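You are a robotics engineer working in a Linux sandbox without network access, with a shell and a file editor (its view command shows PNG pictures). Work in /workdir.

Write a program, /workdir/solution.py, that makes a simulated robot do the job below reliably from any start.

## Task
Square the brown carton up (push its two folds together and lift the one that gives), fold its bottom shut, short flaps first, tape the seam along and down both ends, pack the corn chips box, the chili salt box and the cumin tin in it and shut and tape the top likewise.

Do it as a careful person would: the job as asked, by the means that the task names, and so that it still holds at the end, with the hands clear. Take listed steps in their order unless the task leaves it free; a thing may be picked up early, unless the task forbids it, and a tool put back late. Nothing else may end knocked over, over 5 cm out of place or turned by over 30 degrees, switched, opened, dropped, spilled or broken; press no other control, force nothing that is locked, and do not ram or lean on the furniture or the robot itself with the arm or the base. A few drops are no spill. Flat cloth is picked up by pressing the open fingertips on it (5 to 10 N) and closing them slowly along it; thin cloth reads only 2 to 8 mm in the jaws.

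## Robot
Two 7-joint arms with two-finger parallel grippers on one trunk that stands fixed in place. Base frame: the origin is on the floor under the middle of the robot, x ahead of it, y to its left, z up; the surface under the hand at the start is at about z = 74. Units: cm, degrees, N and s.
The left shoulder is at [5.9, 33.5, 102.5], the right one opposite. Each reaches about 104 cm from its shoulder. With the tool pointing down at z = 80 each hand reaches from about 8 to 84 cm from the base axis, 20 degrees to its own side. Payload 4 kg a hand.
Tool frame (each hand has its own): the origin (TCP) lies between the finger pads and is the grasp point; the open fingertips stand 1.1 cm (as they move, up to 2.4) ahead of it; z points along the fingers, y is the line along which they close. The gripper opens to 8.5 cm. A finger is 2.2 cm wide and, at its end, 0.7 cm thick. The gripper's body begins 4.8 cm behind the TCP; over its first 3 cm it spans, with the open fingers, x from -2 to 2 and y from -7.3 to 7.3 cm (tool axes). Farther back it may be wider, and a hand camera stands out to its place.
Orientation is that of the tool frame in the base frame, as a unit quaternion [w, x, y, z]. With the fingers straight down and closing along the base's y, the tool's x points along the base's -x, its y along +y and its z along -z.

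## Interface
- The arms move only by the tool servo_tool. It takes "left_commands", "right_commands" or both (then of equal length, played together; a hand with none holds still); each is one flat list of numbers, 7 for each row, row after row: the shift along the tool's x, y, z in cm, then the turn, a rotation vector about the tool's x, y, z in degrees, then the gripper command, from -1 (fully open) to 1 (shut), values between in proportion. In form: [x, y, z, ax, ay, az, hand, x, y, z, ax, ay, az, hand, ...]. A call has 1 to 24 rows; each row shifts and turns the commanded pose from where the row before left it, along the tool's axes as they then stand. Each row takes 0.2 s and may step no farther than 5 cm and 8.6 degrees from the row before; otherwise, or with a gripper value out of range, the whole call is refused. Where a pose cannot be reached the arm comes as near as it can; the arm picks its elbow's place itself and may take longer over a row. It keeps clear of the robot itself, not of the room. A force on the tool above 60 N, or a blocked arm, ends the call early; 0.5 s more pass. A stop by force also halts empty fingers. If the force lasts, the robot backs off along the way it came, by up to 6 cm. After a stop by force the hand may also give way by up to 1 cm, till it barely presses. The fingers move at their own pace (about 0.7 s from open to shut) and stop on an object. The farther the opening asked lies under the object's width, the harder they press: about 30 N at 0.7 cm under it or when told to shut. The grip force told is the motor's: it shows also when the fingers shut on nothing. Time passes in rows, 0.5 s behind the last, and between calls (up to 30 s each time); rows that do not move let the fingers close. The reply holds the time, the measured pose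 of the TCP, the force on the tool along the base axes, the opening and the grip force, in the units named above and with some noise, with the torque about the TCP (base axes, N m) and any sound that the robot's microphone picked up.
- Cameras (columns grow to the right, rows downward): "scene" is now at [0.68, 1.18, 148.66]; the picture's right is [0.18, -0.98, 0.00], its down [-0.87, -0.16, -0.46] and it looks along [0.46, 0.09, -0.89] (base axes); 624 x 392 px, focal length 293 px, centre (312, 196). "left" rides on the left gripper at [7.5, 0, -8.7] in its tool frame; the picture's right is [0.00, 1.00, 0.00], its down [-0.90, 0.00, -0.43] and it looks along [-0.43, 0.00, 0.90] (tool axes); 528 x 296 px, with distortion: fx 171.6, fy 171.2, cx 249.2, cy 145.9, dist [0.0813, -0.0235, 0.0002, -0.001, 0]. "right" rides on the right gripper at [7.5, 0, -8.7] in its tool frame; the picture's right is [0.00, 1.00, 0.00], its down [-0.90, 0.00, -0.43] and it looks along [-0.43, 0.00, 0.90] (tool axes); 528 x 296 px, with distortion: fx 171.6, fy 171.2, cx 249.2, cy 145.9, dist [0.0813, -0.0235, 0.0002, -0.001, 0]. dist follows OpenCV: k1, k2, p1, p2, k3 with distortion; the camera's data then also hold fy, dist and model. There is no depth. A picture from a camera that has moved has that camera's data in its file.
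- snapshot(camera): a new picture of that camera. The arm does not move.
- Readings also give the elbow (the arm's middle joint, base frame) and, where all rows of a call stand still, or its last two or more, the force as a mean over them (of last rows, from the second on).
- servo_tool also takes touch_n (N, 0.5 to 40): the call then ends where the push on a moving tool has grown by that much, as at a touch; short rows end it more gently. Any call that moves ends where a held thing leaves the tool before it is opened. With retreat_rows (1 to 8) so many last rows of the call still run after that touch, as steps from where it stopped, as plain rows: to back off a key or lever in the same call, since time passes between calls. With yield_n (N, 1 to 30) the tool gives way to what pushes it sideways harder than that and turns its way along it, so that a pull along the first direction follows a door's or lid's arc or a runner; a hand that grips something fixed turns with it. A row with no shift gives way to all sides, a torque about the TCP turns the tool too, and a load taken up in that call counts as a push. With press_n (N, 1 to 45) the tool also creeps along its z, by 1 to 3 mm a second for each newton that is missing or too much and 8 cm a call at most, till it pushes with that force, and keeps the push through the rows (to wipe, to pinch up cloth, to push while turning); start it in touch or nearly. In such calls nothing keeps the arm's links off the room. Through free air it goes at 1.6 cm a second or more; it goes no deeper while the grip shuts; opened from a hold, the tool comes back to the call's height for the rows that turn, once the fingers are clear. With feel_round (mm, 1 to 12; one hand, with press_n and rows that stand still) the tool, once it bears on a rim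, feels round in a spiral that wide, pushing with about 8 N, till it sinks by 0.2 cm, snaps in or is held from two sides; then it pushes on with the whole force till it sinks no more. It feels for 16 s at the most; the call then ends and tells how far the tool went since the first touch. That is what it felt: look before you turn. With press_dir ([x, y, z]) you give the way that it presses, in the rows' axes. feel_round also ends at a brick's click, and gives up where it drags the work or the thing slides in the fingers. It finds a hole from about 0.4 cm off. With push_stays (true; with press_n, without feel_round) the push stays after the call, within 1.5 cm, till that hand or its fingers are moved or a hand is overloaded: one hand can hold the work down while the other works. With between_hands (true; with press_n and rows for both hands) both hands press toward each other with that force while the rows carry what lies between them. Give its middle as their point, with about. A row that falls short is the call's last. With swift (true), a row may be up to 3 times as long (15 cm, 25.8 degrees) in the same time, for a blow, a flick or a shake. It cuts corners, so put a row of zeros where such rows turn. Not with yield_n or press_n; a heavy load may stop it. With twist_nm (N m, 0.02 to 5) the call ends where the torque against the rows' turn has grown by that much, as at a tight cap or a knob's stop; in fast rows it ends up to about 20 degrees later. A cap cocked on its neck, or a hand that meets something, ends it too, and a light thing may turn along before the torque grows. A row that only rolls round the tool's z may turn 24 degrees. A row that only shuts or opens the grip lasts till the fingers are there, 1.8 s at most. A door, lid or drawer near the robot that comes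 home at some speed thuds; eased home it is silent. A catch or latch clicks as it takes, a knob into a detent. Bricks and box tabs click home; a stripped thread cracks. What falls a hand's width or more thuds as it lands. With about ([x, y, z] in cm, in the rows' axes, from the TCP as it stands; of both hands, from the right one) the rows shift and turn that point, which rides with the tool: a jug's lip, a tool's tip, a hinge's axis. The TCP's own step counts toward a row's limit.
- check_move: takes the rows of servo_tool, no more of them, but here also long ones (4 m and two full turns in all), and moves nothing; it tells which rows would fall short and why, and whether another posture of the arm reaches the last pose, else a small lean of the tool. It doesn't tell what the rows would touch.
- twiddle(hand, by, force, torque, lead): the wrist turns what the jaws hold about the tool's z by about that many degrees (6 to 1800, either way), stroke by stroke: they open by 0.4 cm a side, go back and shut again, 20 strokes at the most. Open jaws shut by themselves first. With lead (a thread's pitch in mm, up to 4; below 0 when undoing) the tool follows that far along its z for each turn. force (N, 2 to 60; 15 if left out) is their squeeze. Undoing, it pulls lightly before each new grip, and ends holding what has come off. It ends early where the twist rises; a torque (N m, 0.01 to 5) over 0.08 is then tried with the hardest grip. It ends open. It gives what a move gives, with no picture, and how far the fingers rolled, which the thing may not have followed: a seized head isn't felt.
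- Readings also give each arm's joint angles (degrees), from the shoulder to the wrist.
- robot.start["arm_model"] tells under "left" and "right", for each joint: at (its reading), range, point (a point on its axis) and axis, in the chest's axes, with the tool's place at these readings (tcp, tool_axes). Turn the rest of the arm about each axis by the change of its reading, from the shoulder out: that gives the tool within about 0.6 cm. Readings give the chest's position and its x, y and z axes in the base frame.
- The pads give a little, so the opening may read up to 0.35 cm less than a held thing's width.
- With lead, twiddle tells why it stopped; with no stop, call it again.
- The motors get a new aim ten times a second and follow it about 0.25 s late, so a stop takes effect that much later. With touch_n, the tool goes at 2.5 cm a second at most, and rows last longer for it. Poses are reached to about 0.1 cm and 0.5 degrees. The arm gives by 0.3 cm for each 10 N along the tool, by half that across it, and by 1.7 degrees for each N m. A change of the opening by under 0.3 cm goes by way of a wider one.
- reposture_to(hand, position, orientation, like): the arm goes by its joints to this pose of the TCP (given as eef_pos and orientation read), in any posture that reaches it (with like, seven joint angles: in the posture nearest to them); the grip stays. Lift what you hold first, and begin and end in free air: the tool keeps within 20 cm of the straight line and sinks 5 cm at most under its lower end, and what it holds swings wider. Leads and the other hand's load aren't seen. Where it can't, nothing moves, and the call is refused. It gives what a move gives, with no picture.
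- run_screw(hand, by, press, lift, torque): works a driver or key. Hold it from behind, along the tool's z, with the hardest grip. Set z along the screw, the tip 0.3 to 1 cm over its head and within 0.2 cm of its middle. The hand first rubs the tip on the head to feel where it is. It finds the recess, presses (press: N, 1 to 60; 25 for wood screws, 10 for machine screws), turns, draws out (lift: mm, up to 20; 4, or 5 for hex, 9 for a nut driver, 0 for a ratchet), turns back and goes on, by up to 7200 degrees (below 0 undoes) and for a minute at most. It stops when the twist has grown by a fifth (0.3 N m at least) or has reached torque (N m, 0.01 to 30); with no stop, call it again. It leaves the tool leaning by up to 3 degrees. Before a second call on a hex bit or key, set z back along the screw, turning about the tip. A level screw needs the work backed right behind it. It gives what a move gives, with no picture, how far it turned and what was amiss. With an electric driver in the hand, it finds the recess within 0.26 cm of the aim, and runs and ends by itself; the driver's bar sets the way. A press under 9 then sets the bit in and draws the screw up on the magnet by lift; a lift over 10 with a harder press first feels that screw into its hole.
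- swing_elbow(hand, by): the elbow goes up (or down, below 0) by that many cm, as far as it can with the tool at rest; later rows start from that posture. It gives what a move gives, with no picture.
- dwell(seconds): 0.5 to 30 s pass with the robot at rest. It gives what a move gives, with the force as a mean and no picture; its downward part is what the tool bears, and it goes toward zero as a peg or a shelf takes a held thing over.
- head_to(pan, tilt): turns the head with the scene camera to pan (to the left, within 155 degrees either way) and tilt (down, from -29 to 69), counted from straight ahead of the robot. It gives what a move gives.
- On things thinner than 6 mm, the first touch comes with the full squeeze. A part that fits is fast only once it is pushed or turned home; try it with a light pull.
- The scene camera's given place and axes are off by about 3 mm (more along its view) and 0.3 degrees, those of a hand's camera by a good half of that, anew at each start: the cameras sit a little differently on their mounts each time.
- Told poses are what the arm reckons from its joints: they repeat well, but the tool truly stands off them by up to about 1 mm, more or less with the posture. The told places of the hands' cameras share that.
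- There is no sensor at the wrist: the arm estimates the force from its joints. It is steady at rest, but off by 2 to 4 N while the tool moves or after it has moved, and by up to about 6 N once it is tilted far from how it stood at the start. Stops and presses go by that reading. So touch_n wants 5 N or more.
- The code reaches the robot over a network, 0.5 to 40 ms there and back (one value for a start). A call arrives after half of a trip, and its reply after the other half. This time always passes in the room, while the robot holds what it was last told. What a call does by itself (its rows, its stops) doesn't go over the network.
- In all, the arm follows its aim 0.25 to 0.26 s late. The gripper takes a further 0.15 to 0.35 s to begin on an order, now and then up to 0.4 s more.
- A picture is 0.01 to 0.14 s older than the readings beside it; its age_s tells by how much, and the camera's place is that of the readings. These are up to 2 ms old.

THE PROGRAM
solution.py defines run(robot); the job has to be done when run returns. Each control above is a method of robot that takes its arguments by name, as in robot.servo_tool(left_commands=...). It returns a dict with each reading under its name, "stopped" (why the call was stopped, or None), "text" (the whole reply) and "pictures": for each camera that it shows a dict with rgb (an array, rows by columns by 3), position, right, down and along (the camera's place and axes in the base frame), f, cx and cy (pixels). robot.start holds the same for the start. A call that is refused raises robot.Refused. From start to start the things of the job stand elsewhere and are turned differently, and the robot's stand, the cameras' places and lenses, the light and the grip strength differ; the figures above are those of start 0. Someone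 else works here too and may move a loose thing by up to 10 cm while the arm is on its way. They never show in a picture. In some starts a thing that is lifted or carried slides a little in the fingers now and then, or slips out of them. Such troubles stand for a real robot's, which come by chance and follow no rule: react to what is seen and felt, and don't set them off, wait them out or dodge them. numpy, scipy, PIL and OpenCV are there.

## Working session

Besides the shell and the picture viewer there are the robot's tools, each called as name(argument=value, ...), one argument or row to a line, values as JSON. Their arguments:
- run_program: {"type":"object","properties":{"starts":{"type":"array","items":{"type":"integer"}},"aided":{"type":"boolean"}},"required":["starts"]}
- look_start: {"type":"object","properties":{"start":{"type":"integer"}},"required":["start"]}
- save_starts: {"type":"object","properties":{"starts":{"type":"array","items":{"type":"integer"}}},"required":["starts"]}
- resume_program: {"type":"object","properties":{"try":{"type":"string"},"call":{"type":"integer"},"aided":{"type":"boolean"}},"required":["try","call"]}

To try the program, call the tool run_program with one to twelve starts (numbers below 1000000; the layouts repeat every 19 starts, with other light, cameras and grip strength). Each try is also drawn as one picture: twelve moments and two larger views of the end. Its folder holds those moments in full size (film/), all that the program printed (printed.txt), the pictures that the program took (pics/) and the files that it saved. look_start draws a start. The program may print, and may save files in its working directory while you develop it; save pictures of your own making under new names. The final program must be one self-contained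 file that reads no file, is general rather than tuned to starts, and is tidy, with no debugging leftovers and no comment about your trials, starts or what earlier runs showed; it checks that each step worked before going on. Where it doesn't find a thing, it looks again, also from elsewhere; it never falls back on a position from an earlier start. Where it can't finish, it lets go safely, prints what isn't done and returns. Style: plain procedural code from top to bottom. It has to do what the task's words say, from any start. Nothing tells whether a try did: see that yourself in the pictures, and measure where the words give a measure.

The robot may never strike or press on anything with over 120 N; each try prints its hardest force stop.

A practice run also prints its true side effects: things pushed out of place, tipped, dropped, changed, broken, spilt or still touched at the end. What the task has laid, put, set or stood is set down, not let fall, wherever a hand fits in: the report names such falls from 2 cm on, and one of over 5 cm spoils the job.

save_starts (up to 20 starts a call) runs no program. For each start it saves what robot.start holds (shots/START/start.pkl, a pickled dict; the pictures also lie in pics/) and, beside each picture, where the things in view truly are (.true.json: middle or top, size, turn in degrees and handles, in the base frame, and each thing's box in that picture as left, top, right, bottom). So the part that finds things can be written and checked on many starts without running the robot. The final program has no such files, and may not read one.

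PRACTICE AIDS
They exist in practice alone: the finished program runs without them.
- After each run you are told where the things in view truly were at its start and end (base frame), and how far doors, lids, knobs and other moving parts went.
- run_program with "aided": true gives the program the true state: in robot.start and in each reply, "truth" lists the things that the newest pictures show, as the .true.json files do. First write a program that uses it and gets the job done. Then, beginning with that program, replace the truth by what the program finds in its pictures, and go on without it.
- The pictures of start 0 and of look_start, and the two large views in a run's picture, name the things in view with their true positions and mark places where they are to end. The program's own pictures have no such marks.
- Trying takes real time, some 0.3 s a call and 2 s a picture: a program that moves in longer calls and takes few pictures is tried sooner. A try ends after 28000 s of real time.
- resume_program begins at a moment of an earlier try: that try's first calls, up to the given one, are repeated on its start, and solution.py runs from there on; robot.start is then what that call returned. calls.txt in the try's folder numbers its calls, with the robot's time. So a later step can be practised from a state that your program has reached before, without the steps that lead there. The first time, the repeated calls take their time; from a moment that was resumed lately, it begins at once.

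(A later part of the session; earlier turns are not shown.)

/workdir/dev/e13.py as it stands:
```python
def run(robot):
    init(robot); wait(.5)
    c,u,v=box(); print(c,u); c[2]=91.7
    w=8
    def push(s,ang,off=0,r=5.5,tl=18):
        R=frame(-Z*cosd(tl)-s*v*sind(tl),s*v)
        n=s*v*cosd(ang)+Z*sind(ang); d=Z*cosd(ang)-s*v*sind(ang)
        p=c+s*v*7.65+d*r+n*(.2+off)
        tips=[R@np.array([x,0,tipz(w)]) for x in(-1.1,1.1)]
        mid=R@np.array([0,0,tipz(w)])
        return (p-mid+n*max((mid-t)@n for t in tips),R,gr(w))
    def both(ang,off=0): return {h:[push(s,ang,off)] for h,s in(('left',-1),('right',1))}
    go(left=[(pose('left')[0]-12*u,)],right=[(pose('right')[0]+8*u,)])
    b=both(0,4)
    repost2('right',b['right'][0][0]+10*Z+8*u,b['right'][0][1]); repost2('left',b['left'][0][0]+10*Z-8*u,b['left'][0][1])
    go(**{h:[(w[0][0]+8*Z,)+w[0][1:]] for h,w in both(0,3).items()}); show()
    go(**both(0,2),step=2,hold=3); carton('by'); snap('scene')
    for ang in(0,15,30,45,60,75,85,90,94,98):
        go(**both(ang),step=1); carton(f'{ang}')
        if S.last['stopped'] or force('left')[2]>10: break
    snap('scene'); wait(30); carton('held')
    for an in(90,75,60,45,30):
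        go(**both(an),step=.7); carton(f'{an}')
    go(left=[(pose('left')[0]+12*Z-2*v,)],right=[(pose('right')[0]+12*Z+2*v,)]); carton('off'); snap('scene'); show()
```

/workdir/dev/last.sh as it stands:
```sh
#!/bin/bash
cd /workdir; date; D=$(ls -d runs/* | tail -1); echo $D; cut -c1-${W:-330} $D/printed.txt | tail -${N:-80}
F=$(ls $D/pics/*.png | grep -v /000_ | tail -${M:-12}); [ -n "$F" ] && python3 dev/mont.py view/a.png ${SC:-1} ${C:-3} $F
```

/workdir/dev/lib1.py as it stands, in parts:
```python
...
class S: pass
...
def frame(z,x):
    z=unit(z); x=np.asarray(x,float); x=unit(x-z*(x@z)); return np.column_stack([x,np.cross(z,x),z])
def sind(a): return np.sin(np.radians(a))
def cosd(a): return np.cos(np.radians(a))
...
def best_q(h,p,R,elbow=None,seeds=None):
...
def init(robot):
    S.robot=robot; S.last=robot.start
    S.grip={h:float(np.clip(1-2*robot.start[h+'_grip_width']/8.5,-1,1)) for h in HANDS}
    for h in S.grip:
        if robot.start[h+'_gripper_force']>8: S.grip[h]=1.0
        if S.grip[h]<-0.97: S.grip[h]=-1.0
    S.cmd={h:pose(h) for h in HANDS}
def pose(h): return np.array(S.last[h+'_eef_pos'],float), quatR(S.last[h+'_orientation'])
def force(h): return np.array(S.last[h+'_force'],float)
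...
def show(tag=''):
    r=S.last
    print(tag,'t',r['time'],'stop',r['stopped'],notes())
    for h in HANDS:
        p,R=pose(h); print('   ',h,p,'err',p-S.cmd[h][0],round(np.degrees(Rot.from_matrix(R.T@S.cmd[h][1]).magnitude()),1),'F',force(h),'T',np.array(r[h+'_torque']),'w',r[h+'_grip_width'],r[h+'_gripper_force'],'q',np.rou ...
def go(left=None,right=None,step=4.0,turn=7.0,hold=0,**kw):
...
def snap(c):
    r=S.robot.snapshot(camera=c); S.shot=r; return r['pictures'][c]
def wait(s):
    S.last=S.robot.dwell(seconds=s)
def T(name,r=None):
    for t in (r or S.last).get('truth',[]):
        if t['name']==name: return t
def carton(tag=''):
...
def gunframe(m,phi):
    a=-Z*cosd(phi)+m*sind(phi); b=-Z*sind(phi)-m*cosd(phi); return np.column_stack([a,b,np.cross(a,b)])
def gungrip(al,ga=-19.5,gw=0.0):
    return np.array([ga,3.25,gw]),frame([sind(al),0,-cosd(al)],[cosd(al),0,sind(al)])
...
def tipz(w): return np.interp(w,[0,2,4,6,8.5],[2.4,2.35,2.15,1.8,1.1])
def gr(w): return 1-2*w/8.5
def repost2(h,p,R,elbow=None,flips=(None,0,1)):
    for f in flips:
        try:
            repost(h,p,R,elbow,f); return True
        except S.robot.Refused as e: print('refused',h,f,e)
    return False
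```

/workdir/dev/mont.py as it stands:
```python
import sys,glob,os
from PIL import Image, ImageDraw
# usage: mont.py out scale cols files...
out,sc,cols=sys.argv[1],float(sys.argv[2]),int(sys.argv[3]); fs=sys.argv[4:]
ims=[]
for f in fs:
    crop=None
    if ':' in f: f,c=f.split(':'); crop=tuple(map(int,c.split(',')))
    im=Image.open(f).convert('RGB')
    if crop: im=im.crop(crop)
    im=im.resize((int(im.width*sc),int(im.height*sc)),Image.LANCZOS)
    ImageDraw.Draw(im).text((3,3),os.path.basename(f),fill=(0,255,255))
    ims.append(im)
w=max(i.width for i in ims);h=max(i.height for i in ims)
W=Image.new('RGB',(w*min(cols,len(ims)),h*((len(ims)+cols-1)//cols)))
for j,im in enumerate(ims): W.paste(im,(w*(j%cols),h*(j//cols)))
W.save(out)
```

resume_program(
  try="025_start0",
  call=91,
  aided=true,
)

```text
start 0: the program ran to its end; ended at 238 s after 20 calls; force stops 0; side effects: none; picture: runs/027_start0/film.png
truly, at the start (base frame, cm): brown carton middle [39.3, -9.0, 74.2], turned -102.0 degrees; corn chips box middle [27.6, 12.2, 76.0], turned -76.0 degrees; brown carton inside top [35.0, -8.1, 81.8], turned -102.0 degrees; chili salt box middle [40.7, 17.2, 75.8], turned 5.0 degrees; cumin tin middle [50.2, 10.6, 75.9], turned -141.0 degrees; brown carton back top flap middle [44.9, -25.5, 75.1], turned to 0.0 degrees (shut 90.0, open 0.0); brown carton back wall middle [36.2, -23.7, 75.1], turned to 178.0 degrees (shut 90.0, open 0.0); brown carton front top flap middle [48.0, -10.9, 74.2], turned to 0.0 degrees (shut 90.0, open 0.0); brown carton left top flap middle [48.4, -7.4, 74.8], turned to 0.0 degrees (shut 90.0, open 0.0); brown carton left wall middle [40.1, -5.6, 74.8], turned to 2.0 degrees (shut 90.0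, open 0.0); brown carton back bottom flap middle [27.5, -21.8, 75.1], turned to 0.0 degrees (shut 90.0, open 0.0); brown carton front bottom flap middle [30.7, -7.2, 74.2], turned to 0.0 degrees (shut 90.0, open 0.0); red tape gun middle [47.4, -52.3, 76.9], turned 25.0 degrees; carton leaflet middle [75.8, -6.7, 87.3], turned -99.0 degrees; brown carton left bottom flap middle [31.8, -3.8, 74.8], turned to 0.0 degrees (shut 90.0, open 0.0)
truly, at the end (base frame, cm): brown carton middle [31.7, -29.6, 86.6], turned -104.0 degrees; corn chips box middle [27.6, 12.2, 76.0], turned -76.0 degrees; brown carton inside top [39.1, -31.4, 91.1], turned -104.0 degrees; chili salt box middle [40.7, 17.2, 75.8], turned 5.0 degrees; cumin tin middle [50.2, 10.6, 75.9], turned -141.0 degrees; brown carton front bottom flap middle [31.8, -29.7, 95.5], turned to 1.2 degrees (shut 90.0, open 0.0); brown carton back bottom flap middle [46.5, -33.5, 95.5], turned to 1.3 degrees (shut 90.0, open 0.0); brown carton left bottom flap middle [40.8, -24.3, 92.1], turned to 77.9 degrees (shut 90.0, open 0.0); brown carton left wall middle [41.8, -20.7, 86.6], turned to 88.7 degrees (shut 90.0, open 0.0); brown carton back wall middle [46.5, -33.6, 86.6], turned to 91.3 degrees (shut 90.0, open 0.0); brown carton right bottom flap middle [37.4, -38.9, 92.2], turned to 76.0 degrees (shut 90.0, open 0.0); brown carton right wall middle [36.5, -42.5, 86.6], turned to 88.7 degrees (shut 90.0, open 0.0); brown carton front top flap middle [31.8, -29.7, 77.8], turned to 1.4 degrees (shut 90.0, open 0.0); brown carton left top flap middle [41.8, -20.7, 78.2], turned to 0.0 degrees (shut 90.0, open 0.0); brown carton back top flap middle [46.5, -33.6, 77.8], turned to 0.9 degrees (shut 90.0, open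 0.0); brown carton right top flap middle [36.5, -42.5, 78.2], turned to -0.0 degrees (shut 90.0, open 0.0)
truly, parts that move: brown carton back top flap turns from 90 (shut) to 0 (open) degrees: 0 at the start, -1.1 to 0.9 on the way, 0.9 at the end; brown carton back wall turns from 90 (shut) to 0 (open) degrees: 178 at the start, 89.9 to 178 on the way, 91.3 at the end; brown carton front top flap turns from 90 (shut) to 0 (open) degrees: 0 at the start, 0 to 3.7 on the way, 1.4 at the end; brown carton left top flap turns from 90 (shut) to 0 (open) degrees: 0 at the start, 0 to 0 on the way, 0 at the end; brown carton left wall turns from 90 (shut) to 0 (open) degrees: 2 at the start, 2 to 90.1 on the way, 88.7 at the end; brown carton back bottom flap turns from 90 (shut) to 0 (open) degrees: 0 at the start, 0 to 13.6 on the way, 1.3 at the end; brown carton front bottom flap turns from 90 (shut) to 0 (open) degrees: 0 at the start, 0 to 13.3 on the way, 1.2 at the end; brown carton left bottom flap turns from 90 (shut) to 0 (open) degrees: 0 at the start, 0 to 78.8 on the way, 77.9 at the end
1 tK0 tL0 tR-0 wK91 wL89 wR89 | FL [-0.5 -0.7 -0.2] FR [ 3.1  0.2 -1.9]
15 t191.2 c [34.3, -19.6, 86.8] yaw -102.0 tilt 89 | bF13 bK12 bL79 bR77 tF1 tK0 tL0 tR-0 wK90 wL90 wR90 | FL [-7.9  0.4  0.1] FR [ 9.4 -1.7 -1.9]
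30 t192.2 c [34.0, -19.9, 86.6] yaw -102.0 tilt 90 | bF13 bK13 bL79 bR77 tF3 tK0 tL0 tR-0 wK90 wL90 wR90 | FL [-28.6  10.1   5.3] FR [32.  -8.4 -0.2]
  !! stopped in row 2 (left hand): the arm was blocked; the commanded pose is now the measured one
45 t194.1 c [32.9, -19.7, 86.6] yaw -102.0 tilt 90 | bF13 bK14 bL79 bR78 tF1 tK-1 tL0 tR-0 wK90 wL90 wR90 | FL [-3.5  1.6  3. ] FR [ 4.9 -0.1  0.2]
held t224.7 c [32.9, -19.7, 86.6] yaw -102.0 tilt 90 | bF12 bK13 bL79 bR77 tF1 tK-1 tL0 tR-0 wK90 wL90 wR90 | FL [-6.5 -0.8  2.1] FR [ 5.5 -1.7  1.1]
  !! stopped in row 1 (left hand): the held thing left the tool; the commanded pose is now the measured one
90 t225.4 c [32.9, -19.7, 86.6] yaw -102.0 tilt 90 | bF10 bK11 bL79 bR77 tF1 tK-0 tL0 tR-0 wK90 wL90 wR90 | FL [-2.8  1.2  1.1] FR [ 3.9 -0.7 -1.3]
  !! stopped in row 11 (left hand): the arm was blocked; the commanded pose is now the measured one
75 t228.1 c [31.6, -19.5, 86.6] yaw -101.0 tilt 90 | bF11 bK13 bL79 bR77 tF2 tK0 tL0 tR-0 wK90 wL90 wR90 | FL [-4.3  0.8  0.2] FR [ 6.3 -1.1  2.1]
  !! stopped in row 12 (left hand): the arm was blocked; the commanded pose is now the measured one
60 t230.9 c [32.0, -19.5, 86.6] yaw -102.0 tilt 90 | bF10 bK13 bL79 bR78 tF4 tK-0 tL0 tR-0 wK90 wL90 wR90 | FL [-5.8  3.3  3.3] FR [ 7.6 -0.2  1.5]
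  !! stopped in row 10 (left hand): the arm was blocked; the commanded pose is now the measured one
45 t233.8 c [32.6, -19.5, 86.6] yaw -101.0 tilt 89 | bF10 bK13 bL79 bR78 tF2 tK1 tL0 tR-0 wK90 wL90 wR90 | FL [-3.3  1.3  1.8] FR [ 5.3 -1.1 -0.1]
  !! stopped in row 8 (left hand): the arm was blocked; the commanded pose is now the measured one
30 t236.4 c [33.4, -20.0, 87.1] yaw -101.0 tilt 89 | bF10 bK11 bL79 bR78 tF1 tK1 tL0 tR-0 wK90 wL90 wR90 | FL [-5.   0.3 -1.2] FR [ 4.2 -2.2 -1. ]
off t237.8 c [31.7, -29.6, 86.6] yaw -104.0 tilt 90 | bF1 bK1 bL78 bR76 tF1 tK1 tL0 tR-0 wK91 wL89 wR89 | FL [-0.6 -0.9 -0.5] FR [ 0.8 -0.2 -1.8]
 t 237.8 stop None []
    left [ 30.72 -19.85 109.29] err [0.3  0.09 0.09] 0.4 F [-0.6 -0.9 -0.5] T [ 0.14 -0.04 -0.05] w 7.97 0.1 q [ 56  36 -34  55  32  89 108] el [ 20.  13. 137.]
    right [ 50.96 -22.94 110.23] err [-0.14  0.08 -0.07] 0.3 F [ 0.8 -0.2 -1.8] T [0.   0.41 0.24] w 8.0 0.1 q [-13  41 -55  52  21 112 -44] el [ 32. -40. 134.]
```

```bash
cd /workdir; N=60 W=200 M=3 dev/last.sh | head -16; tail -2 $(ls -d runs/* | tail -1)/calls.txt
```

```text
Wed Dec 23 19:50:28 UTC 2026
runs/027_start0
[ 41.9 -21.1  86.6] [-0.2  -0.98  0.  ]
repost right want [-21.  47. -61.  48.  30. 116. -35.] err 0.0 got [-20.  46. -57.  49.  28. 115. -34.] None []
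repost left want [ 40.  25. -47.  79.  36.  80. 102.] err 0.0 got [ 39.  25. -48.  79.  36.  80. 102.] None []
 t 187.2 stop None []
    left [ 29.85 -18.74 106.32] err [-0.01 -0.05 -0.06] 0.3 F [-0.2 -1.7 -0.5] T [0.21 0.04 0.  ] w 8.0 0.1 q [ 51  36 -44  65  42  85  99] el [ 22.  15. 137.]
    right [ 53.93 -23.49 106.32] err [-0.01  0.02 -0.06] 0.2 F [-0.3  0.7 -0.9] T [-0.22  0.03  0.26] w 8.03 0.0 q [-12  47 -55  49  26 111 -41] el [ 36. -40. 131.]
by t189.3 c [34.4, -19.5, 86.6] yaw -101.0 tilt 90 | bF0 bK0 bL79 bR77 tF1 tK0 tL0 tR-0 wK90 wL90 wR90 | FL [-0.3 -0.5 -0.5] FR [ 0.4  0.6 -1.3]
0 t190.3 c [34.4, -19.5, 86.6] yaw -101.0 tilt 90 | bF0 bK0 bL79 bR77 tF1 tK0 tL0 tR-0 wK91 wL89 wR89 | FL [-0.5 -0.7 -0.2] FR [ 3.1  0.2 -1.9]
15 t191.2 c [34.3, -19.6, 86.8] yaw -102.0 tilt 89 | bF13 bK12 bL79 bR77 tF1 tK0 tL0 tR-0 wK90 wL90 wR90 | FL [-7.9  0.4  0.1] FR [ 9.4 -1.7 -1.9]
30 t192.2 c [34.0, -19.9, 86.6] yaw -102.0 tilt 90 | bF13 bK13 bL79 bR77 tF3 tK0 tL0 tR-0 wK90 wL90 wR90 | FL [-28.6  10.1   5.3] FR [32.  -8.4 -0.2]
  !! stopped in row 2 (left hand): the arm was blocked; the commanded pose is now the measured one
45 t194.1 c [32.9, -19.7, 86.6] yaw -102.0 tilt 90 | bF13 bK14 bL79 bR78 tF1 tK-1 tL0 tR-0 wK90 wL90 wR90 | FL [-3.5  1.6  3. ] FR [ 4.9 -0.1  0.2]
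held t224.7 c [32.9, -19.7, 86.6] yaw -102.0 tilt 90 | bF12 bK13 bL79 bR77 tF1 tK-1 tL0 tR-0 wK90 wL90 wR90 | FL [-6.5 -0.8  2.1] FR [ 5.5 -1.7  1.1]
  !! stopped in row 1 (left hand): the held thing left the tool; the commanded pose is now the measured one
110 237.8 s servo_tool
111 237.8 s snapshot
```

View /workdir/view/a.png

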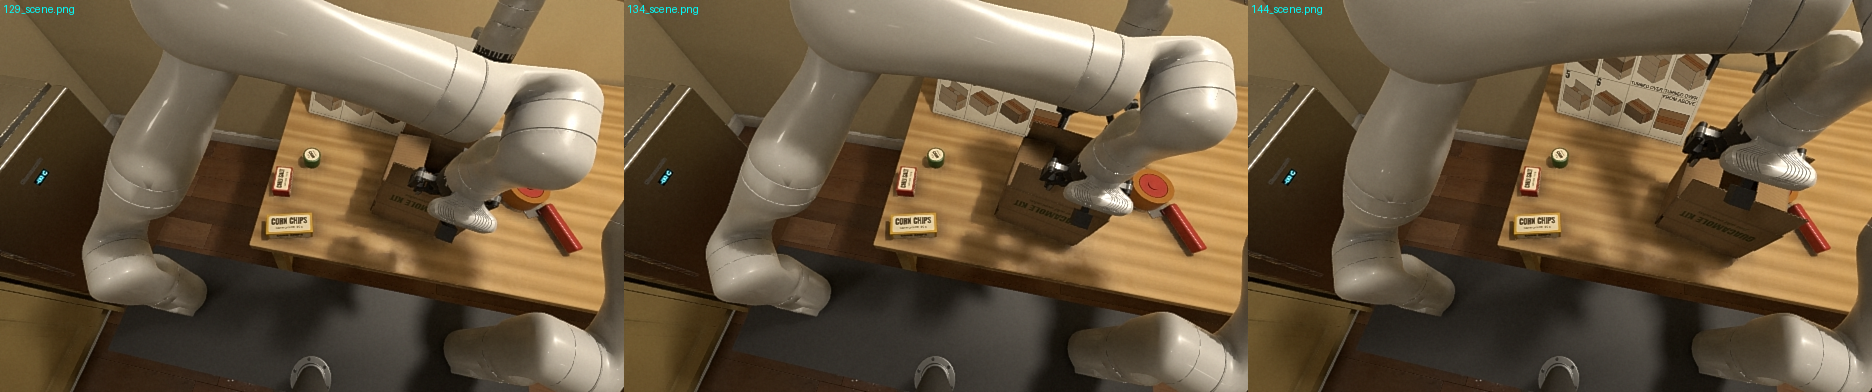

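```bash
cd /workdir; sed -n '76,86p' runs/025_start0/calls.txt; cat > dev/e14.py <<'E'
def run(robot):
    init(robot); wait(.5)
    c=np.array([41.85,-20.9,91.3]); a=np.radians(-101.7); u=np.array([np.cos(a),np.sin(a),0]); v=np.cross(Z,u)
    w=5
    def push(s,ang,off=0,r=6,tl=12):
        R=frame(-Z*cosd(tl)-s*u*sind(tl),s*u)
        n=s*u*cosd(ang)+Z*sind(ang); d=Z*cosd(ang)-s*u*sind(ang)
        p=c+s*u*11.2+d*r+n*(.2+off)
        tips=[R@np.array([x,0,tipz(w)]) for x in(-1.1,1.1)]
        mid=R@np.array([0,0,tipz(w)])
        return (p-mid+n*max((mid-t)@n for t in tips),R,gr(w))
    def both(ang,off=0): return {h:[push(s,ang,off)] for h,s in(('left',-1),('right',1))}
    def arc(a,b):
        for an in np.linspace(a,b,int(abs(a-b)/12)+2)[1:]: go(**both(an),step=1)
    arc(77,128); wait(30); wait(30); arc(128,70); wait(1); carton('128 for 60 s more')
    arc(70,130)
    for ang in(133,136,139,143,148,155):
        go(**both(ang),step=1,hold=2); carton(f'{ang}')
        if S.last['stopped'] or np.linalg.norm(force('left'))>9: break
    arc(ang,70); wait(1); carton('no hold')
    arc(70,ang); wait(20);  arc(ang,70); wait(1); carton('20 s'); wait(30); carton('30 s later'); wait(30); carton('60 s later')
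    go(left=[(pose('left')[0]+12*Z-2*u,)],right=[(pose('right')[0]+12*Z+2*u,)]); carton('off'); snap('scene')
E
cat dev/lib1.py dev/e14.py > solution.py
```

```text
76 135.2 s servo_tool
77 136.2 s servo_tool
78 137.1 s servo_tool
79 138.1 s servo_tool
80 139.0 s servo_tool
81 139.9 s servo_tool
82 140.7 s servo_tool
83 140.7 s snapshot
84 161.2 s dwell
85 162.2 s servo_tool
86 163.1 s servo_tool
```

resume_program(
  try="025_start0",
  call=89,
  aided=true,
)

```text
start 0: the program ran to its end; ended at 357 s after 57 calls; force stops 0; side effects: none; picture: runs/028_start0/film.png
truly, at the start (base frame, cm): brown carton middle [39.3, -9.0, 74.2], turned -102.0 degrees; corn chips box middle [27.6, 12.2, 76.0], turned -76.0 degrees; brown carton inside top [35.0, -8.1, 81.8], turned -102.0 degrees; chili salt box middle [40.7, 17.2, 75.8], turned 5.0 degrees; cumin tin middle [50.2, 10.6, 75.9], turned -141.0 degrees; brown carton back top flap middle [44.9, -25.5, 75.1], turned to 0.0 degrees (shut 90.0, open 0.0); brown carton back wall middle [36.2, -23.7, 75.1], turned to 178.0 degrees (shut 90.0, open 0.0); brown carton front top flap middle [48.0, -10.9, 74.2], turned to 0.0 degrees (shut 90.0, open 0.0); brown carton left top flap middle [48.4, -7.4, 74.8], turned to 0.0 degrees (shut 90.0, open 0.0); brown carton left wall middle [40.1, -5.6, 74.8], turned to 2.0 degrees (shut 90.0, open 0.0); brown carton back bottom flap middle [27.5, -21.8, 75.1], turned to 0.0 degrees (shut 90.0, open 0.0); brown carton front bottom flap middle [30.7, -7.2, 74.2], turned to 0.0 degrees (shut 90.0, open 0.0); red tape gun middle [47.4, -52.3, 76.9], turned 25.0 degrees; carton leaflet middle [75.8, -6.7, 87.3], turned -99.0 degrees; brown carton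 left bottom flap middle [31.8, -3.8, 74.8], turned to 0.0 degrees (shut 90.0, open 0.0)
truly, at the end (base frame, cm): brown carton middle [34.4, -19.4, 86.6], turned -100.0 degrees; corn chips box middle [27.6, 12.2, 76.0], turned -76.0 degrees; brown carton inside top [41.9, -20.8, 91.1], turned -100.0 degrees; chili salt box middle [40.7, 17.2, 75.8], turned 5.0 degrees; cumin tin middle [50.2, 10.6, 75.9], turned -141.0 degrees; brown carton front bottom flap middle [34.4, -19.4, 95.5], turned to 0.2 degrees (shut 90.0, open 0.0); brown carton back bottom flap middle [49.4, -22.5, 95.5], turned to 0.0 degrees (shut 90.0, open 0.0); brown carton right bottom flap middle [40.6, -28.2, 91.1], turned to 93.4 degrees (shut 90.0, open 0.0); brown carton left bottom flap middle [43.2, -13.7, 91.0], turned to 94.5 degrees (shut 90.0, open 0.0); brown carton right wall middle [39.9, -32.0, 86.6], turned to 88.8 degrees (shut 90.0, open 0.0); brown carton left wall middle [43.9, -10.0, 86.6], turned to 88.8 degrees (shut 90.0, open 0.0); brown carton back wall middle [49.4, -22.5, 86.6], turned to 91.2 degrees (shut 90.0, open 0.0); brown carton right top flap middle [39.8, -32.0, 78.2], turned to -0.0 degrees (shut 90.0, open 0.0); brown carton left top flap middle [43.9, -10.0, 78.2], turned to -0.0 degrees (shut 90.0, open 0.0); brown carton front top flap middle [34.4, -19.4, 77.8], turned to 0.7 degrees (shut 90.0, open 0.0); brown carton back top flap middle [49.4, -22.5, 77.8], turned to 0.6 degrees (shut 90.0, open 0.0)
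truly, parts that move: brown carton back top flap turns from 90 (shut) to 0 (open) degrees: 0 at the start, 0 to 0.7 on the way, 0.6 at the end; brown carton back wall turns from 90 (shut) to 0 (open) degrees: 178 at the start, 90.4 to 178 on the way, 91.2 at the end; brown carton front top flap turns from 90 (shut) to 0 (open) degrees: 0 at the start, 0 to 0.9 on the way, 0.7 at the end; brown carton left top flap turns from 90 (shut) to 0 (open) degrees: 0 at the start, 0 to 0 on the way, -0 at the end; brown carton left wall turns from 90 (shut) to 0 (open) degrees: 2 at the start, 2 to 89.6 on the way, 88.8 at the end; brown carton back bottom flap turns from 90 (shut) to 0 (open) degrees: 0 at the start, 0 to 0 on the way, 0 at the end; brown carton front bottom flap turns from 90 (shut) to 0 (open) degrees: 0 at the start, 0 to 0.2 on the way, 0.2 at the end; brown carton left bottom flap turns from 90 (shut) to 0 (open) degrees: 0 at the start, 0 to 156.9 on the way, 94.5 at the end
128 for 60 s more t237.2 c [34.4, -19.5, 86.6] yaw -101.0 tilt 90 | bF0 bK0 bL79 bR77 tF1 tK1 tL-0 tR-0 wK91 wL89 wR89 | FL [-0.9  0.5 -1.8] FR [ 1.4 -0.5 -0.9]
133 t243.2 c [34.4, -19.5, 86.6] yaw -101.0 tilt 90 | bF0 bK0 bL134 bR132 tF1 tK0 tL-0 tR-0 wK91 wL89 wR89 | FL [-1.1 -1.6  3. ] FR [-0.3  2.2  1. ]
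136 t244.4 c [34.4, -19.5, 86.6] yaw -101.0 tilt 90 | bF0 bK0 bL137 bR135 tF1 tK0 tL-0 tR-0 wK91 wL89 wR89 | FL [-1.  -0.2  3.5] FR [2.4 1.8 1.2]
139 t245.5 c [34.4, -19.5, 86.6] yaw -101.0 tilt 90 | bF0 bK0 bL141 bR138 tF1 tK0 tL-0 tR-0 wK91 wL89 wR89 | FL [-0.6  0.3  2.2] FR [-0.5  2.1  0. ]
143 t246.6 c [34.4, -19.5, 86.6] yaw -101.0 tilt 90 | bF0 bK0 bL144 bR142 tF1 tK1 tL-0 tR-0 wK91 wL89 wR89 | FL [-0.6 -2.   1.4] FR [2.  2.4 1.7]
148 t247.8 c [34.4, -19.5, 86.6] yaw -101.0 tilt 90 | bF0 bK0 bL150 bR147 tF1 tK1 tL-0 tR-0 wK91 wL89 wR89 | FL [-0.1 -0.9  1. ] FR [0.6 2.3 1.9]
155 t248.9 c [34.4, -19.5, 86.6] yaw -101.0 tilt 90 | bF0 bK0 bL157 bR153 tF1 tK1 tL-0 tR-0 wK91 wL89 wR89 | FL [-0.1 -2.   0.9] FR [3.8 1.2 1.6]
no hold t258.6 c [34.4, -19.5, 86.6] yaw -101.0 tilt 90 | bF0 bK0 bL90 bR88 tF1 tK1 tL-0 tR-0 wK91 wL89 wR89 | FL [-0.4 -0.5 -0.1] FR [0.7 2.2 0.1]
20 s t294.3 c [34.4, -19.4, 86.6] yaw -100.0 tilt 90 | bF0 bK0 bL94 bR93 tF1 tK1 tL-0 tR-0 wK91 wL89 wR89 | FL [-0.4 -0.5 -0.4] FR [ 0.7 -1.3 -0.2]
30 s later t324.8 c [34.4, -19.4, 86.6] yaw -100.0 tilt 90 | bF0 bK0 bL94 bR93 tF1 tK1 tL-0 tR-0 wK91 wL89 wR89 | FL [-1.  -1.1 -0.8] FR [ 0.6 -0.1 -0.3]
60 s later t355.3 c [34.4, -19.4, 86.6] yaw -100.0 tilt 90 | bF0 bK0 bL94 bR93 tF1 tK1 tL-0 tR-0 wK91 wL89 wR89 | FL [ 0.3  2.  -0.1] FR [ 1.7 -0.9 -1. ]
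off t356.7 c [34.4, -19.4, 86.6] yaw -100.0 tilt 90 | bF0 bK0 bL94 bR93 tF1 tK1 tL-0 tR-0 wK91 wL89 wR89 | FL [-0.9 -0.6 -1.1] FR [ 2.6 -1.6 -0.3]
```

```bash
cd /workdir; tail -1 runs/028_start0/calls.txt; python3 - <<'E'
s=open('/workdir/dev/e13.py').read()
s=s.replace("if S.last['stopped'] or force('left')[2]>10: break","if S.last['stopped'] or np.linalg.norm(force('left'))>12: break")
s=s.replace("wait(30)","wait(15)")
s=s.replace("for an in(90,75,60,45,30):","for an in(90,75,60,45,30):\n        if an>ang: continue")
open('/workdir/dev/e13.py','w').write(s)
E
cat dev/lib1.py dev/e13.py > solution.py
```

```text
146 356.7 s snapshot
```

resume_program(
  try="028_start0",
  call=146,
  aided=true,
)

```text
start 0: the program ran to its end; ended at 413 s after 26 calls; force stops 0; side effects: none; picture: runs/029_start0/film.png
truly, at the start (base frame, cm): brown carton middle [39.3, -9.0, 74.2], turned -102.0 degrees; corn chips box middle [27.6, 12.2, 76.0], turned -76.0 degrees; brown carton inside top [35.0, -8.1, 81.8], turned -102.0 degrees; chili salt box middle [40.7, 17.2, 75.8], turned 5.0 degrees; cumin tin middle [50.2, 10.6, 75.9], turned -141.0 degrees; brown carton back top flap middle [44.9, -25.5, 75.1], turned to 0.0 degrees (shut 90.0, open 0.0); brown carton back wall middle [36.2, -23.7, 75.1], turned to 178.0 degrees (shut 90.0, open 0.0); brown carton front top flap middle [48.0, -10.9, 74.2], turned to 0.0 degrees (shut 90.0, open 0.0); brown carton left top flap middle [48.4, -7.4, 74.8], turned to 0.0 degrees (shut 90.0, open 0.0); brown carton left wall middle [40.1, -5.6, 74.8], turned to 2.0 degrees (shut 90.0, open 0.0); brown carton back bottom flap middle [27.5, -21.8, 75.1], turned to 0.0 degrees (shut 90.0, open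 0.0); brown carton front bottom flap middle [30.7, -7.2, 74.2], turned to 0.0 degrees (shut 90.0, open 0.0); red tape gun middle [47.4, -52.3, 76.9], turned 25.0 degrees; carton leaflet middle [75.8, -6.7, 87.3], turned -99.0 degrees; brown carton left bottom flap middle [31.8, -3.8, 74.8], turned to 0.0 degrees (shut 90.0, open 0.0)
truly, at the end (base frame, cm): brown carton middle [34.2, -19.3, 86.6], turned -100.0 degrees; corn chips box middle [27.6, 12.2, 76.0], turned -76.0 degrees; brown carton inside top [41.8, -20.7, 91.1], turned -100.0 degrees; chili salt box middle [40.7, 17.2, 75.8], turned 5.0 degrees; cumin tin middle [50.2, 10.6, 75.9], turned -141.0 degrees; brown carton back bottom flap middle [46.2, -22.1, 94.0], turned to 53.3 degrees (shut 90.0, open 0.0); brown carton front bottom flap middle [37.2, -19.9, 94.0], turned to 53.3 degrees (shut 90.0, open 0.0); brown carton left bottom flap middle [42.9, -13.7, 91.0], turned to 94.3 degrees (shut 90.0, open 0.0); brown carton right bottom flap middle [40.5, -28.3, 91.1], turned to 93.3 degrees (shut 90.0, open 0.0); brown carton back wall middle [49.2, -22.7, 86.6], turned to 92.2 degrees (shut 90.0, open 0.0); brown carton left wall middle [43.7, -10.0, 86.6], turned to 87.8 degrees (shut 90.0, open 0.0); brown carton right wall middle [39.7, -32.0, 86.6], turned to 87.8 degrees (shut 90.0, open 0.0); brown carton back top flap middle [49.2, -22.6, 77.8], turned to 0.9 degrees (shut 90.0, open 0.0); brown carton front top flap middle [34.2, -19.3, 77.8], turned to 0.4 degrees (shut 90.0, open 0.0); brown carton left top flap middle [43.7, -10.0, 78.2], turned to -0.0 degrees (shut 90.0, open 0.0); brown carton right top flap middle [39.7, -32.0, 78.2], turned to -0.0 degrees (shut 90.0, open 0.0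)
truly, parts that move: brown carton back top flap turns from 90 (shut) to 0 (open) degrees: 0 at the start, 0 to 1.4 on the way, 0.9 at the end; brown carton back wall turns from 90 (shut) to 0 (open) degrees: 178 at the start, 90.5 to 178 on the way, 92.2 at the end; brown carton front top flap turns from 90 (shut) to 0 (open) degrees: 0 at the start, -0.1 to 0.9 on the way, 0.4 at the end; brown carton left top flap turns from 90 (shut) to 0 (open) degrees: 0 at the start, 0 to 0 on the way, -0 at the end; brown carton left wall turns from 90 (shut) to 0 (open) degrees: 2 at the start, 2 to 89.5 on the way, 87.8 at the end; brown carton back bottom flap turns from 90 (shut) to 0 (open) degrees: 0 at the start, 0 to 90.4 on the way, 53.3 at the end; brown carton front bottom flap turns from 90 (shut) to 0 (open) degrees: 0 at the start, 0 to 90.5 on the way, 53.3 at the end; brown carton left bottom flap turns from 90 (shut) to 0 (open) degrees: 0 at the start, 0 to 156.9 on the way, 94.3 at the end
.3]
45 t385.5 c [34.1, -19.4, 86.6] yaw -100.0 tilt 90 | bF44 bK42 bL94 bR93 tF1 tK1 tL-0 tR-0 wK92 wL88 wR88 | FL [-6.1  0.7  2.2] FR [ 6.3 -2.  -0.4]
60 t386.5 c [34.2, -19.4, 86.6] yaw -100.0 tilt 90 | bF58 bK57 bL94 bR93 tF1 tK1 tL-0 tR-0 wK92 wL88 wR88 | FL [-6.   0.5  3.8] FR [ 6.3 -1.5  0.1]
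75 t387.4 c [34.2, -19.5, 86.6] yaw -100.0 tilt 90 | bF72 bK72 bL94 bR93 tF0 tK1 tL-0 tR-0 wK92 wL88 wR88 | FL [-3.3 -1.1  2.8] FR [3.6 0.3 1.3]
85 t388.1 c [34.2, -19.5, 86.6] yaw -100.0 tilt 90 | bF79 bK80 bL94 bR93 tF0 tK1 tL-0 tR-0 wK92 wL88 wR88 | FL [-4.5 -0.3  6.1] FR [ 3.6 -0.4  4.8]
90 t388.9 c [34.2, -19.5, 86.6] yaw -100.0 tilt 90 | bF85 bK84 bL94 bR93 tF0 tK1 tL-0 tR-0 wK92 wL88 wR88 | FL [-3.7 -0.5  4.2] FR [ 3.9 -1.   4.2]
94 t389.6 c [34.2, -19.5, 86.6] yaw -100.0 tilt 90 | bF88 bK89 bL94 bR93 tF0 tK1 tL-0 tR-0 wK92 wL88 wR88 | FL [-2.4 -0.3  5.9] FR [ 4.3 -1.8  5.2]
98 t390.4 c [34.2, -19.5, 86.6] yaw -100.0 tilt 90 | bF90 bK90 bL94 bR93 tF-0 tK1 tL-0 tR-0 wK92 wL88 wR88 | FL [-3.2 -1.5  7.4] FR [ 2.3 -1.8 10.5]
held t405.9 c [34.3, -19.5, 86.6] yaw -100.0 tilt 90 | bF90 bK90 bL94 bR93 tF-0 tL-0 tR-0 wK92 wL88 wR88 | FL [-3.5 -0.8  7.3] FR [ 3.4 -1.  10.7]
90 t406.7 c [34.2, -19.5, 86.6] yaw -100.0 tilt 90 | bF87 bK88 bL94 bR93 tF0 tL-0 tR-0 wK92 wL88 wR88 | FL [-1.1  0.4  3.5] FR [3.6 0.3 2.6]
75 t407.6 c [34.2, -19.4, 86.6] yaw -100.0 tilt 90 | bF74 bK74 bL94 bR93 tF0 tL-0 tR-0 wK92 wL88 wR88 | FL [ 0.2 -2.5  0.7] FR [ 2.1  0.2 -0.7]
  !! stopped in row 3 (right hand): the held thing left the tool; the commanded pose is now the measured one
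60 t408.6 c [34.2, -19.4, 86.6] yaw -100.0 tilt 90 | bF69 bK70 bL94 bR93 tF0 tL-0 tR-0 wK92 wL88 wR88 | FL [-1.2 -0.8  0.9] FR [-0.1  0.9 -0.6]
45 t410.2 c [34.2, -19.3, 86.6] yaw -100.0 tilt 90 | bF53 bK53 bL94 bR93 tF0 tL-0 tR-0 wK92 wL88 wR88 | FL [ 0.1  0.5 -0.1] FR [ 0.1 -1.  -1. ]
30 t411.3 c [34.2, -19.3, 86.6] yaw -100.0 tilt 90 | bF53 bK53 bL94 bR93 tF0 tL-0 tR-0 wK92 wL88 wR88 | FL [0.7 0.1 0. ] FR [-0.1  0.9 -1. ]
off t412.6 c [34.2, -19.3, 86.6] yaw -100.0 tilt 90 | bF53 bK53 bL94 bR93 tF0 tL-0 tR-0 wK92 wL88 wR88 | FL [ 0.2 -0.1 -1.9] FR [-0.4  1.6 -2.1]
 t 412.6 stop None []
    left [ 34.08 -19.44 110.2 ] err [0.08 0.08 0.08] 0.3 F [ 0.2 -0.1 -1.9] T [-0.13 -0.14 -0.05] w 8.0 0.0 q [ 52  38 -42  53  41  91 107] el [ 22.  14. 136.]
    right [ 49.7  -22.42 110.1 ] err [-0.06  0.01 -0.01] 0.2 F [-0.4  1.6 -2.1] T [-0.35  0.14  0.37] w 8.03 0.0 q [-14  42 -58  54  23 112 -44] el [ 33. -40. 134.]
```

```bash
cd /workdir; N=60 W=200 M=3 dev/last.sh | head -14; tail -2 $(ls -d runs/* | tail -1)/calls.txt
```

```text
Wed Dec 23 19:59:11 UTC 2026
runs/029_start0
[ 41.9 -21.   86.6] [-0.18 -0.98  0.  ]
repost right want [-20.  47. -61.  48.  30. 116. -34.] err 0.0 got [-19.  46. -57.  48.  28. 115. -33.] None []
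repost left want [ 41.  25. -47.  78.  36.  80. 101.] err 0.0 got [ 40.  25. -48.  78.  36.  80. 101.] None []
 t 378.9 stop None []
    left [ 29.84 -18.73 106.44] err [0.02 0.07 0.06] 0.2 F [ 0.4 -1.4 -0.1] T [0.12 0.17 0.1 ] w 8.0 0.0 q [ 52  36 -44  65  42  85  98] el [ 22.  14. 137.]
    right [ 54.02 -23.2  106.35] err [ 0.04 -0.   -0.03] 0.1 F [ 0.1  0.9 -1.9] T [-0.03  0.39  0.18] w 8.03 0.1 q [-11  48 -55  48  26 112 -40] el [ 36. -40. 131.]
by t381.7 c [34.4, -19.4, 86.6] yaw -100.0 tilt 90 | bF0 bK0 bL94 bR93 tF1 tK1 tL-0 tR-0 wK91 wL89 wR89 | FL [ 0.3 -1.3  0.3] FR [ 1.5  0.3 -0.8]
0 t382.7 c [34.4, -19.4, 86.6] yaw -100.0 tilt 90 | bF1 bK1 bL94 bR93 tF1 tK1 tL-0 tR-0 wK92 wL88 wR88 | FL [ 0.  -0.5 -0.1] FR [ 1.6  2.5 -1.2]
15 t383.7 c [34.4, -19.5, 86.7] yaw -100.0 tilt 89 | bF13 bK13 bL94 bR93 tF1 tK1 tL-0 tR-0 wK92 wL88 wR88 | FL [-6.  -0.5 -0.8] FR [ 5.4  0.1 -1.7]
30 t384.6 c [34.3, -19.3, 86.8] yaw -100.0 tilt 90 | bF29 bK27 bL94 bR93 tF1 tK1 tL-0 tR-0 wK92 wL88 wR88 | FL [-6.4  0.4 -0.3] FR [ 6.3 -1.9 -2.3]
45 t385.5 c [34.1, -19.4, 86.6] yaw -100.0 tilt 90 | bF44 bK42 bL94 bR93 tF1 tK1 tL-0 tR-0 wK92 wL88 wR88 | FL [-6.1  0.7  2.2] FR [ 6.3 -2.  -0.4]
60 t386.5 c [34.2, -19.4, 86.6] yaw -100.0 tilt 90 | bF58 bK57 bL94 bR93 tF1 tK1 tL-0 tR-0 wK92 wL88 wR88 | FL [-6.   0.5  3.8] FR [ 6.3 -1.5  0.1]
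171 412.6 s servo_tool
172 412.7 s snapshot
```

View /workdir/view/a.png

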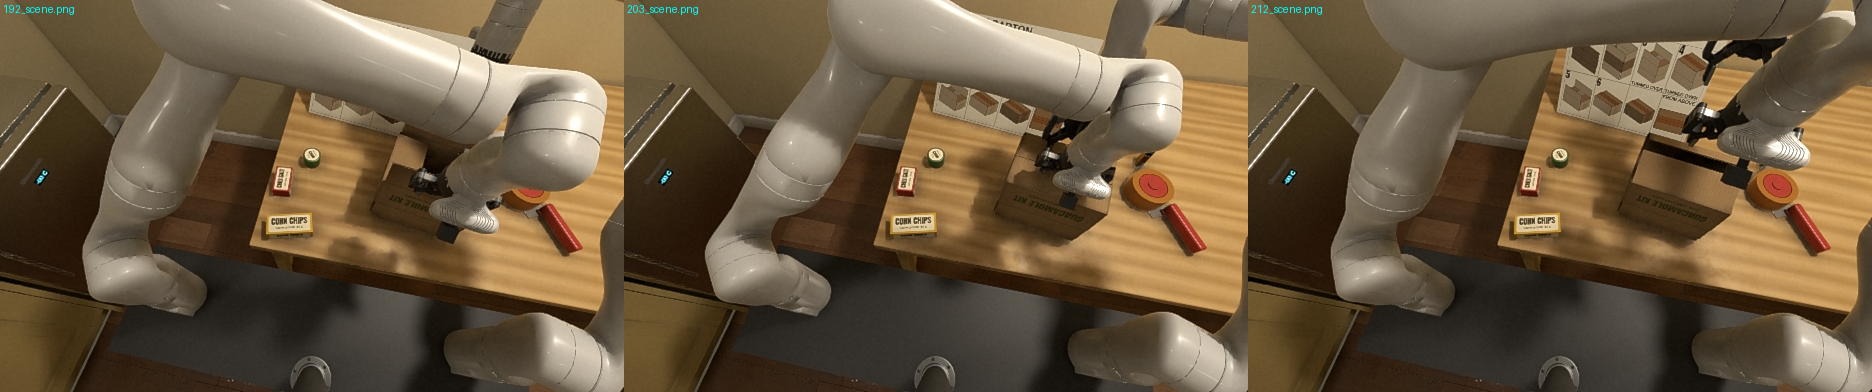

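```bash
cd /workdir; cat > dev/e15.py <<'E'
def run(robot):
    init(robot); wait(.5)
    c=np.array([41.7,-21.0,91.9]); a=np.radians(-100.3); u=np.array([np.cos(a),np.sin(a),0]); v=np.cross(Z,u)
    go(right=[(pose('right')[0]+20*u,)])
    t=T('red tape gun') or dict(yaw=25,centre=[47.4,-52.3,76.9]); a=np.radians(t['yaw']); ga=np.array([np.cos(a),np.sin(a),0]); gb=np.cross(Z,ga)
    G0=np.column_stack([ga,gb,Z]); o=np.array(t['centre'])+14.15*ga-5.05*gb
    g,Rg=gungrip(40,-19.0,0.3)
    def hand(o,G): return (o+G@g,G@Rg)
    p,R=hand(o,G0)
    repost2('right',p+22*Z,R)
    go(right=[(p+6*Z,R,-0.3),(p,R)],step=2)
    go(right=[(None,None,1)],hold=5)
    go(right=[(p+25*Z,R)],step=1.5,hold=3); show('lift')
    RL=frame(-Z*cosd(25)+u*sind(25),-u)
    def hold(s,z): return (c+s*u+z*Z-RL@np.array([1.1,0,1.1]),RL,-1)
    repost2('left',*hold(-8,16)[:2])
    go(left=[hold(-3,5)]); 
    for z in(2,1,.3,0,-.2,-.4):
        go(left=[hold(-3,z)],step=.6,hold=2); carton(f'{z}')
        if force('left')[2]>15: break
    g,Rg=gungrip(44,-19.0,0.3)
    m=-u
    p,R=hand(c+18*u+2*Z,gunframe(m,10))
    print(best_q('right',p,R))
    go(right=[(p,R)],step=2.5,turn=5,hold=2); show('ready'); print(T('red tape gun')); snap('scene'); snap('left')
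    print('want centre',c+18*u+2*Z+gunframe(m,10)@np.array([-14.15,5.05,0]))
E
cat dev/lib1.py dev/e15.py > solution.py
```

```text
(no output)
```

resume_program(
  try="029_start0",
  call=172,
  aided=true,
)

```text
start 0: the program ran to its end; ended at 463 s after 18 calls; force stops 0; side effects: carton back bottom is still touched; carton front bottom is still touched; tape gun is still touched; picture: runs/030_start0/film.png
truly, at the start (base frame, cm): brown carton middle [39.3, -9.0, 74.2], turned -102.0 degrees; corn chips box middle [27.6, 12.2, 76.0], turned -76.0 degrees; brown carton inside top [35.0, -8.1, 81.8], turned -102.0 degrees; chili salt box middle [40.7, 17.2, 75.8], turned 5.0 degrees; cumin tin middle [50.2, 10.6, 75.9], turned -141.0 degrees; brown carton back top flap middle [44.9, -25.5, 75.1], turned to 0.0 degrees (shut 90.0, open 0.0); brown carton back wall middle [36.2, -23.7, 75.1], turned to 178.0 degrees (shut 90.0, open 0.0); brown carton front top flap middle [48.0, -10.9, 74.2], turned to 0.0 degrees (shut 90.0, open 0.0); brown carton left top flap middle [48.4, -7.4, 74.8], turned to 0.0 degrees (shut 90.0, open 0.0); brown carton left wall middle [40.1, -5.6, 74.8], turned to 2.0 degrees (shut 90.0, open 0.0); brown carton back bottom flap middle [27.5, -21.8, 75.1], turned to 0.0 degrees (shut 90.0, open 0.0); brown carton front bottom flap middle [30.7, -7.2, 74.2], turned to 0.0 degrees (shut 90.0, open 0.0); red tape gun middle [47.4, -52.3, 76.9], turned 25.0 degrees; carton leaflet middle [75.8, -6.7, 87.3], turned -99.0 degrees; brown carton left bottom flap middle [31.8, -3.8, 74.8], turned to 0.0 degrees (shut 90.0, open 0.0)
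truly, at the end (base frame, cm): brown carton middle [34.2, -19.3, 86.6], turned -100.0 degrees; corn chips box middle [27.6, 12.2, 76.0], turned -76.0 degrees; brown carton inside top [41.7, -20.7, 91.1], turned -100.0 degrees; chili salt box middle [40.7, 17.2, 75.8], turned 5.0 degrees; cumin tin middle [50.2, 10.6, 75.9], turned -141.0 degrees; brown carton front bottom flap middle [37.9, -20.0, 92.3], turned to 81.8 degrees (shut 90.0, open 0.0); brown carton back bottom flap middle [45.5, -22.0, 92.4], turned to 80.3 degrees (shut 90.0, open 0.0); brown carton left bottom flap middle [42.9, -13.7, 91.0], turned to 94.3 degrees (shut 90.0, open 0.0); red tape gun middle [37.0, -45.9, 106.8], turned 77.0 degrees; brown carton right bottom flap middle [40.5, -28.3, 91.1], turned to 93.3 degrees (shut 90.0, open 0.0); brown carton back wall middle [49.2, -22.7, 86.6], turned to 92.2 degrees (shut 90.0, open 0.0); brown carton left wall middle [43.7, -10.0, 86.6], turned to 87.8 degrees (shut 90.0, open 0.0); brown carton right wall middle [39.7, -32.0, 86.6], turned to 87.8 degrees (shut 90.0, open 0.0); brown carton front top flap middle [34.2, -19.3, 77.8], turned to 0.5 degrees (shut 90.0, open 0.0); brown carton left top flap middle [43.7, -10.0, 78.1], turned to -0.0 degrees (shut 90.0, open 0.0); brown carton right top flap middle [39.7, -32.0, 78.2], turned to -0.0 degrees (shut 90.0, open 0.0)
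truly, parts that move: brown carton back top flap turns from 90 (shut) to 0 (open) degrees: 0 at the start, 0 to 1.4 on the way, 0.8 at the end; brown carton back wall turns from 90 (shut) to 0 (open) degrees: 178 at the start, 91.2 to 178 on the way, 92.2 at the end; brown carton front top flap turns from 90 (shut) to 0 (open) degrees: 0 at the start, -0.1 to 0.7 on the way, 0.5 at the end; brown carton left top flap turns from 90 (shut) to 0 (open) degrees: 0 at the start, 0 to 0 on the way, -0 at the end; brown carton left wall turns from 90 (shut) to 0 (open) degrees: 2 at the start, 2 to 88.8 on the way, 87.8 at the end; brown carton back bottom flap turns from 90 (shut) to 0 (open) degrees: 0 at the start, 0 to 90.4 on the way, 80.3 at the end; brown carton front bottom flap turns from 90 (shut) to 0 (open) degrees: 0 at the start, 0 to 90.5 on the way, 81.8 at the end; brown carton left bottom flap turns from 90 (shut) to 0 (open) degrees: 0 at the start, 0 to 94.5 on the way, 94.3 at the end
repost right want [-96.  26. -52. 110. -26.  44.  92.] err 0.0 got [-96.  26. -52. 110. -26.  44.  91.] None []
lift t 433.1 stop None []
    left [ 34.1  -19.5  110.12] err [ 0.   -0.03 -0.07] 0.0 F [-0.8 -1.4  0.6] T [ 0.07 -0.19 -0.01] w 8.0 0.0 q [ 52  38 -42  53  42  91 107] el [ 22.  13. 136.]
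    right [ 43.68 -55.99 102.27] err [-0.09 -0.01  0.07] 0.0 F [ 1.1  0.7 -5.1] T [-0.18  0.36  0.15] w 2.2 30.2 q [-98  23 -53 107 -26  49  90] el [  3. -49. 141.]
repost left want [  15.   38.  -55.   63.   15.   73. -139.] err 0.0 got [  17.   37.  -50.   63.   10.   72. -137.] None []
2 t449.4 c [34.2, -19.3, 86.6] yaw -100.0 tilt 90 | bF55 bK55 bL94 bR93 tF0 tK1 tL-0 wK92 wL88 wR88 | FL [ 0.  -0.4  1.6] FR [ 1.6  0.3 -5.5]
1 t450.8 c [34.2, -19.3, 86.6] yaw -100.0 tilt 90 | bF65 bK64 bL94 bR93 tF0 tK1 tL-0 wK92 wL88 wR88 | FL [-1.2  0.5  6. ] FR [ 1.6  0.6 -5.8]
0.3 t452.1 c [34.2, -19.3, 86.6] yaw -100.0 tilt 90 | bF73 bK72 bL94 bR93 tF0 tK1 tL-0 wK92 wL88 wR88 | FL [-1.1 -0.3  6.2] FR [ 1.5  0.5 -6.1]
0 t453.3 c [34.2, -19.3, 86.6] yaw -100.0 tilt 90 | bF77 bK75 bL94 bR93 tF0 tK1 tL-0 wK92 wL88 wR88 | FL [-1.4 -0.3  8.2] FR [ 1.3  0.4 -6. ]
-0.2 t454.4 c [34.2, -19.3, 86.6] yaw -100.0 tilt 90 | bF78 bK77 bL94 bR93 tF0 tK1 tL-0 wK92 wL88 wR88 | FL [-0.2 -0.3  9.5] FR [ 1.4  0.1 -6.1]
-0.4 t455.5 c [34.2, -19.3, 86.6] yaw -100.0 tilt 90 | bF81 bK80 bL94 bR93 tF0 tK1 tL-0 wK92 wL88 wR88 | FL [-0.6 -1.2  9.5] FR [ 1.8  0.5 -5.7]
([(np.float64(13.89768260698213), array([ 95.48, -68.71,  17.22, 127.77,  66.01, 103.1 , 103.54])), (np.float64(13.897682606982144), array([  95.48,  -68.71,   17.22,  127.77, -113.99, -103.1 ,  -76.46]))], np.float64(2.7045593279932107e-09))
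ready t 463.1 stop None []
    left [ 42.22 -18.75  93.7 ] err [ 0.08 -0.18  0.74] 0.4 F [-0.8 -0.9  7.9] T [-0.1  -0.17  0.05] w 8.71 4.2 q [  22   46  -45   76   16   50 -140] el [ 34.  22. 132.]
    right [ 36.99 -45.09 112.16] err [-0.03 -0.04  0.11] 0.3 F [ 5.  -0.1 -7.5] T [0.15 0.27 0.15] w 2.2 29.9 q [-140   42 -139  126   35   42  154] el [-17. -50. 134.]
{'name': 'red tape gun', 'centre': [37.0, -45.9, 106.8], 'size': [30.7, 12.5, 5.8], 'yaw': 77.0, 'tilt': 90, 'foot_top_z': [90.6, 123.1], 'handles': [[36.9, -45.8, 116.4]]}
want centre [ 37.15 -46.02 106.96]
```

```bash
cd /workdir; N=60 W=200 M=2 SC=1.4 dev/last.sh | head -10; tail -1 $(ls -d runs/* | tail -1)/calls.txt
```

```text
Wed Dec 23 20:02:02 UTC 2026
runs/030_start0
repost right want [-96.  26. -52. 110. -26.  44.  92.] err 0.0 got [-96.  26. -52. 110. -26.  44.  91.] None []
lift t 433.1 stop None []
    left [ 34.1  -19.5  110.12] err [ 0.   -0.03 -0.07] 0.0 F [-0.8 -1.4  0.6] T [ 0.07 -0.19 -0.01] w 8.0 0.0 q [ 52  38 -42  53  42  91 107] el [ 22.  13. 136.]
    right [ 43.68 -55.99 102.27] err [-0.09 -0.01  0.07] 0.0 F [ 1.1  0.7 -5.1] T [-0.18  0.36  0.15] w 2.2 30.2 q [-98  23 -53 107 -26  49  90] el [  3. -49. 141.]
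repost left want [  15.   38.  -55.   63.   15.   73. -139.] err 0.0 got [  17.   37.  -50.   63.   10.   72. -137.] None []
2 t449.4 c [34.2, -19.3, 86.6] yaw -100.0 tilt 90 | bF55 bK55 bL94 bR93 tF0 tK1 tL-0 wK92 wL88 wR88 | FL [ 0.  -0.4  1.6] FR [ 1.6  0.3 -5.5]
1 t450.8 c [34.2, -19.3, 86.6] yaw -100.0 tilt 90 | bF65 bK64 bL94 bR93 tF0 tK1 tL-0 wK92 wL88 wR88 | FL [-1.2  0.5  6. ] FR [ 1.6  0.6 -5.8]
0.3 t452.1 c [34.2, -19.3, 86.6] yaw -100.0 tilt 90 | bF73 bK72 bL94 bR93 tF0 tK1 tL-0 wK92 wL88 wR88 | FL [-1.1 -0.3  6.2] FR [ 1.5  0.5 -6.1]
190 463.2 s snapshot
```

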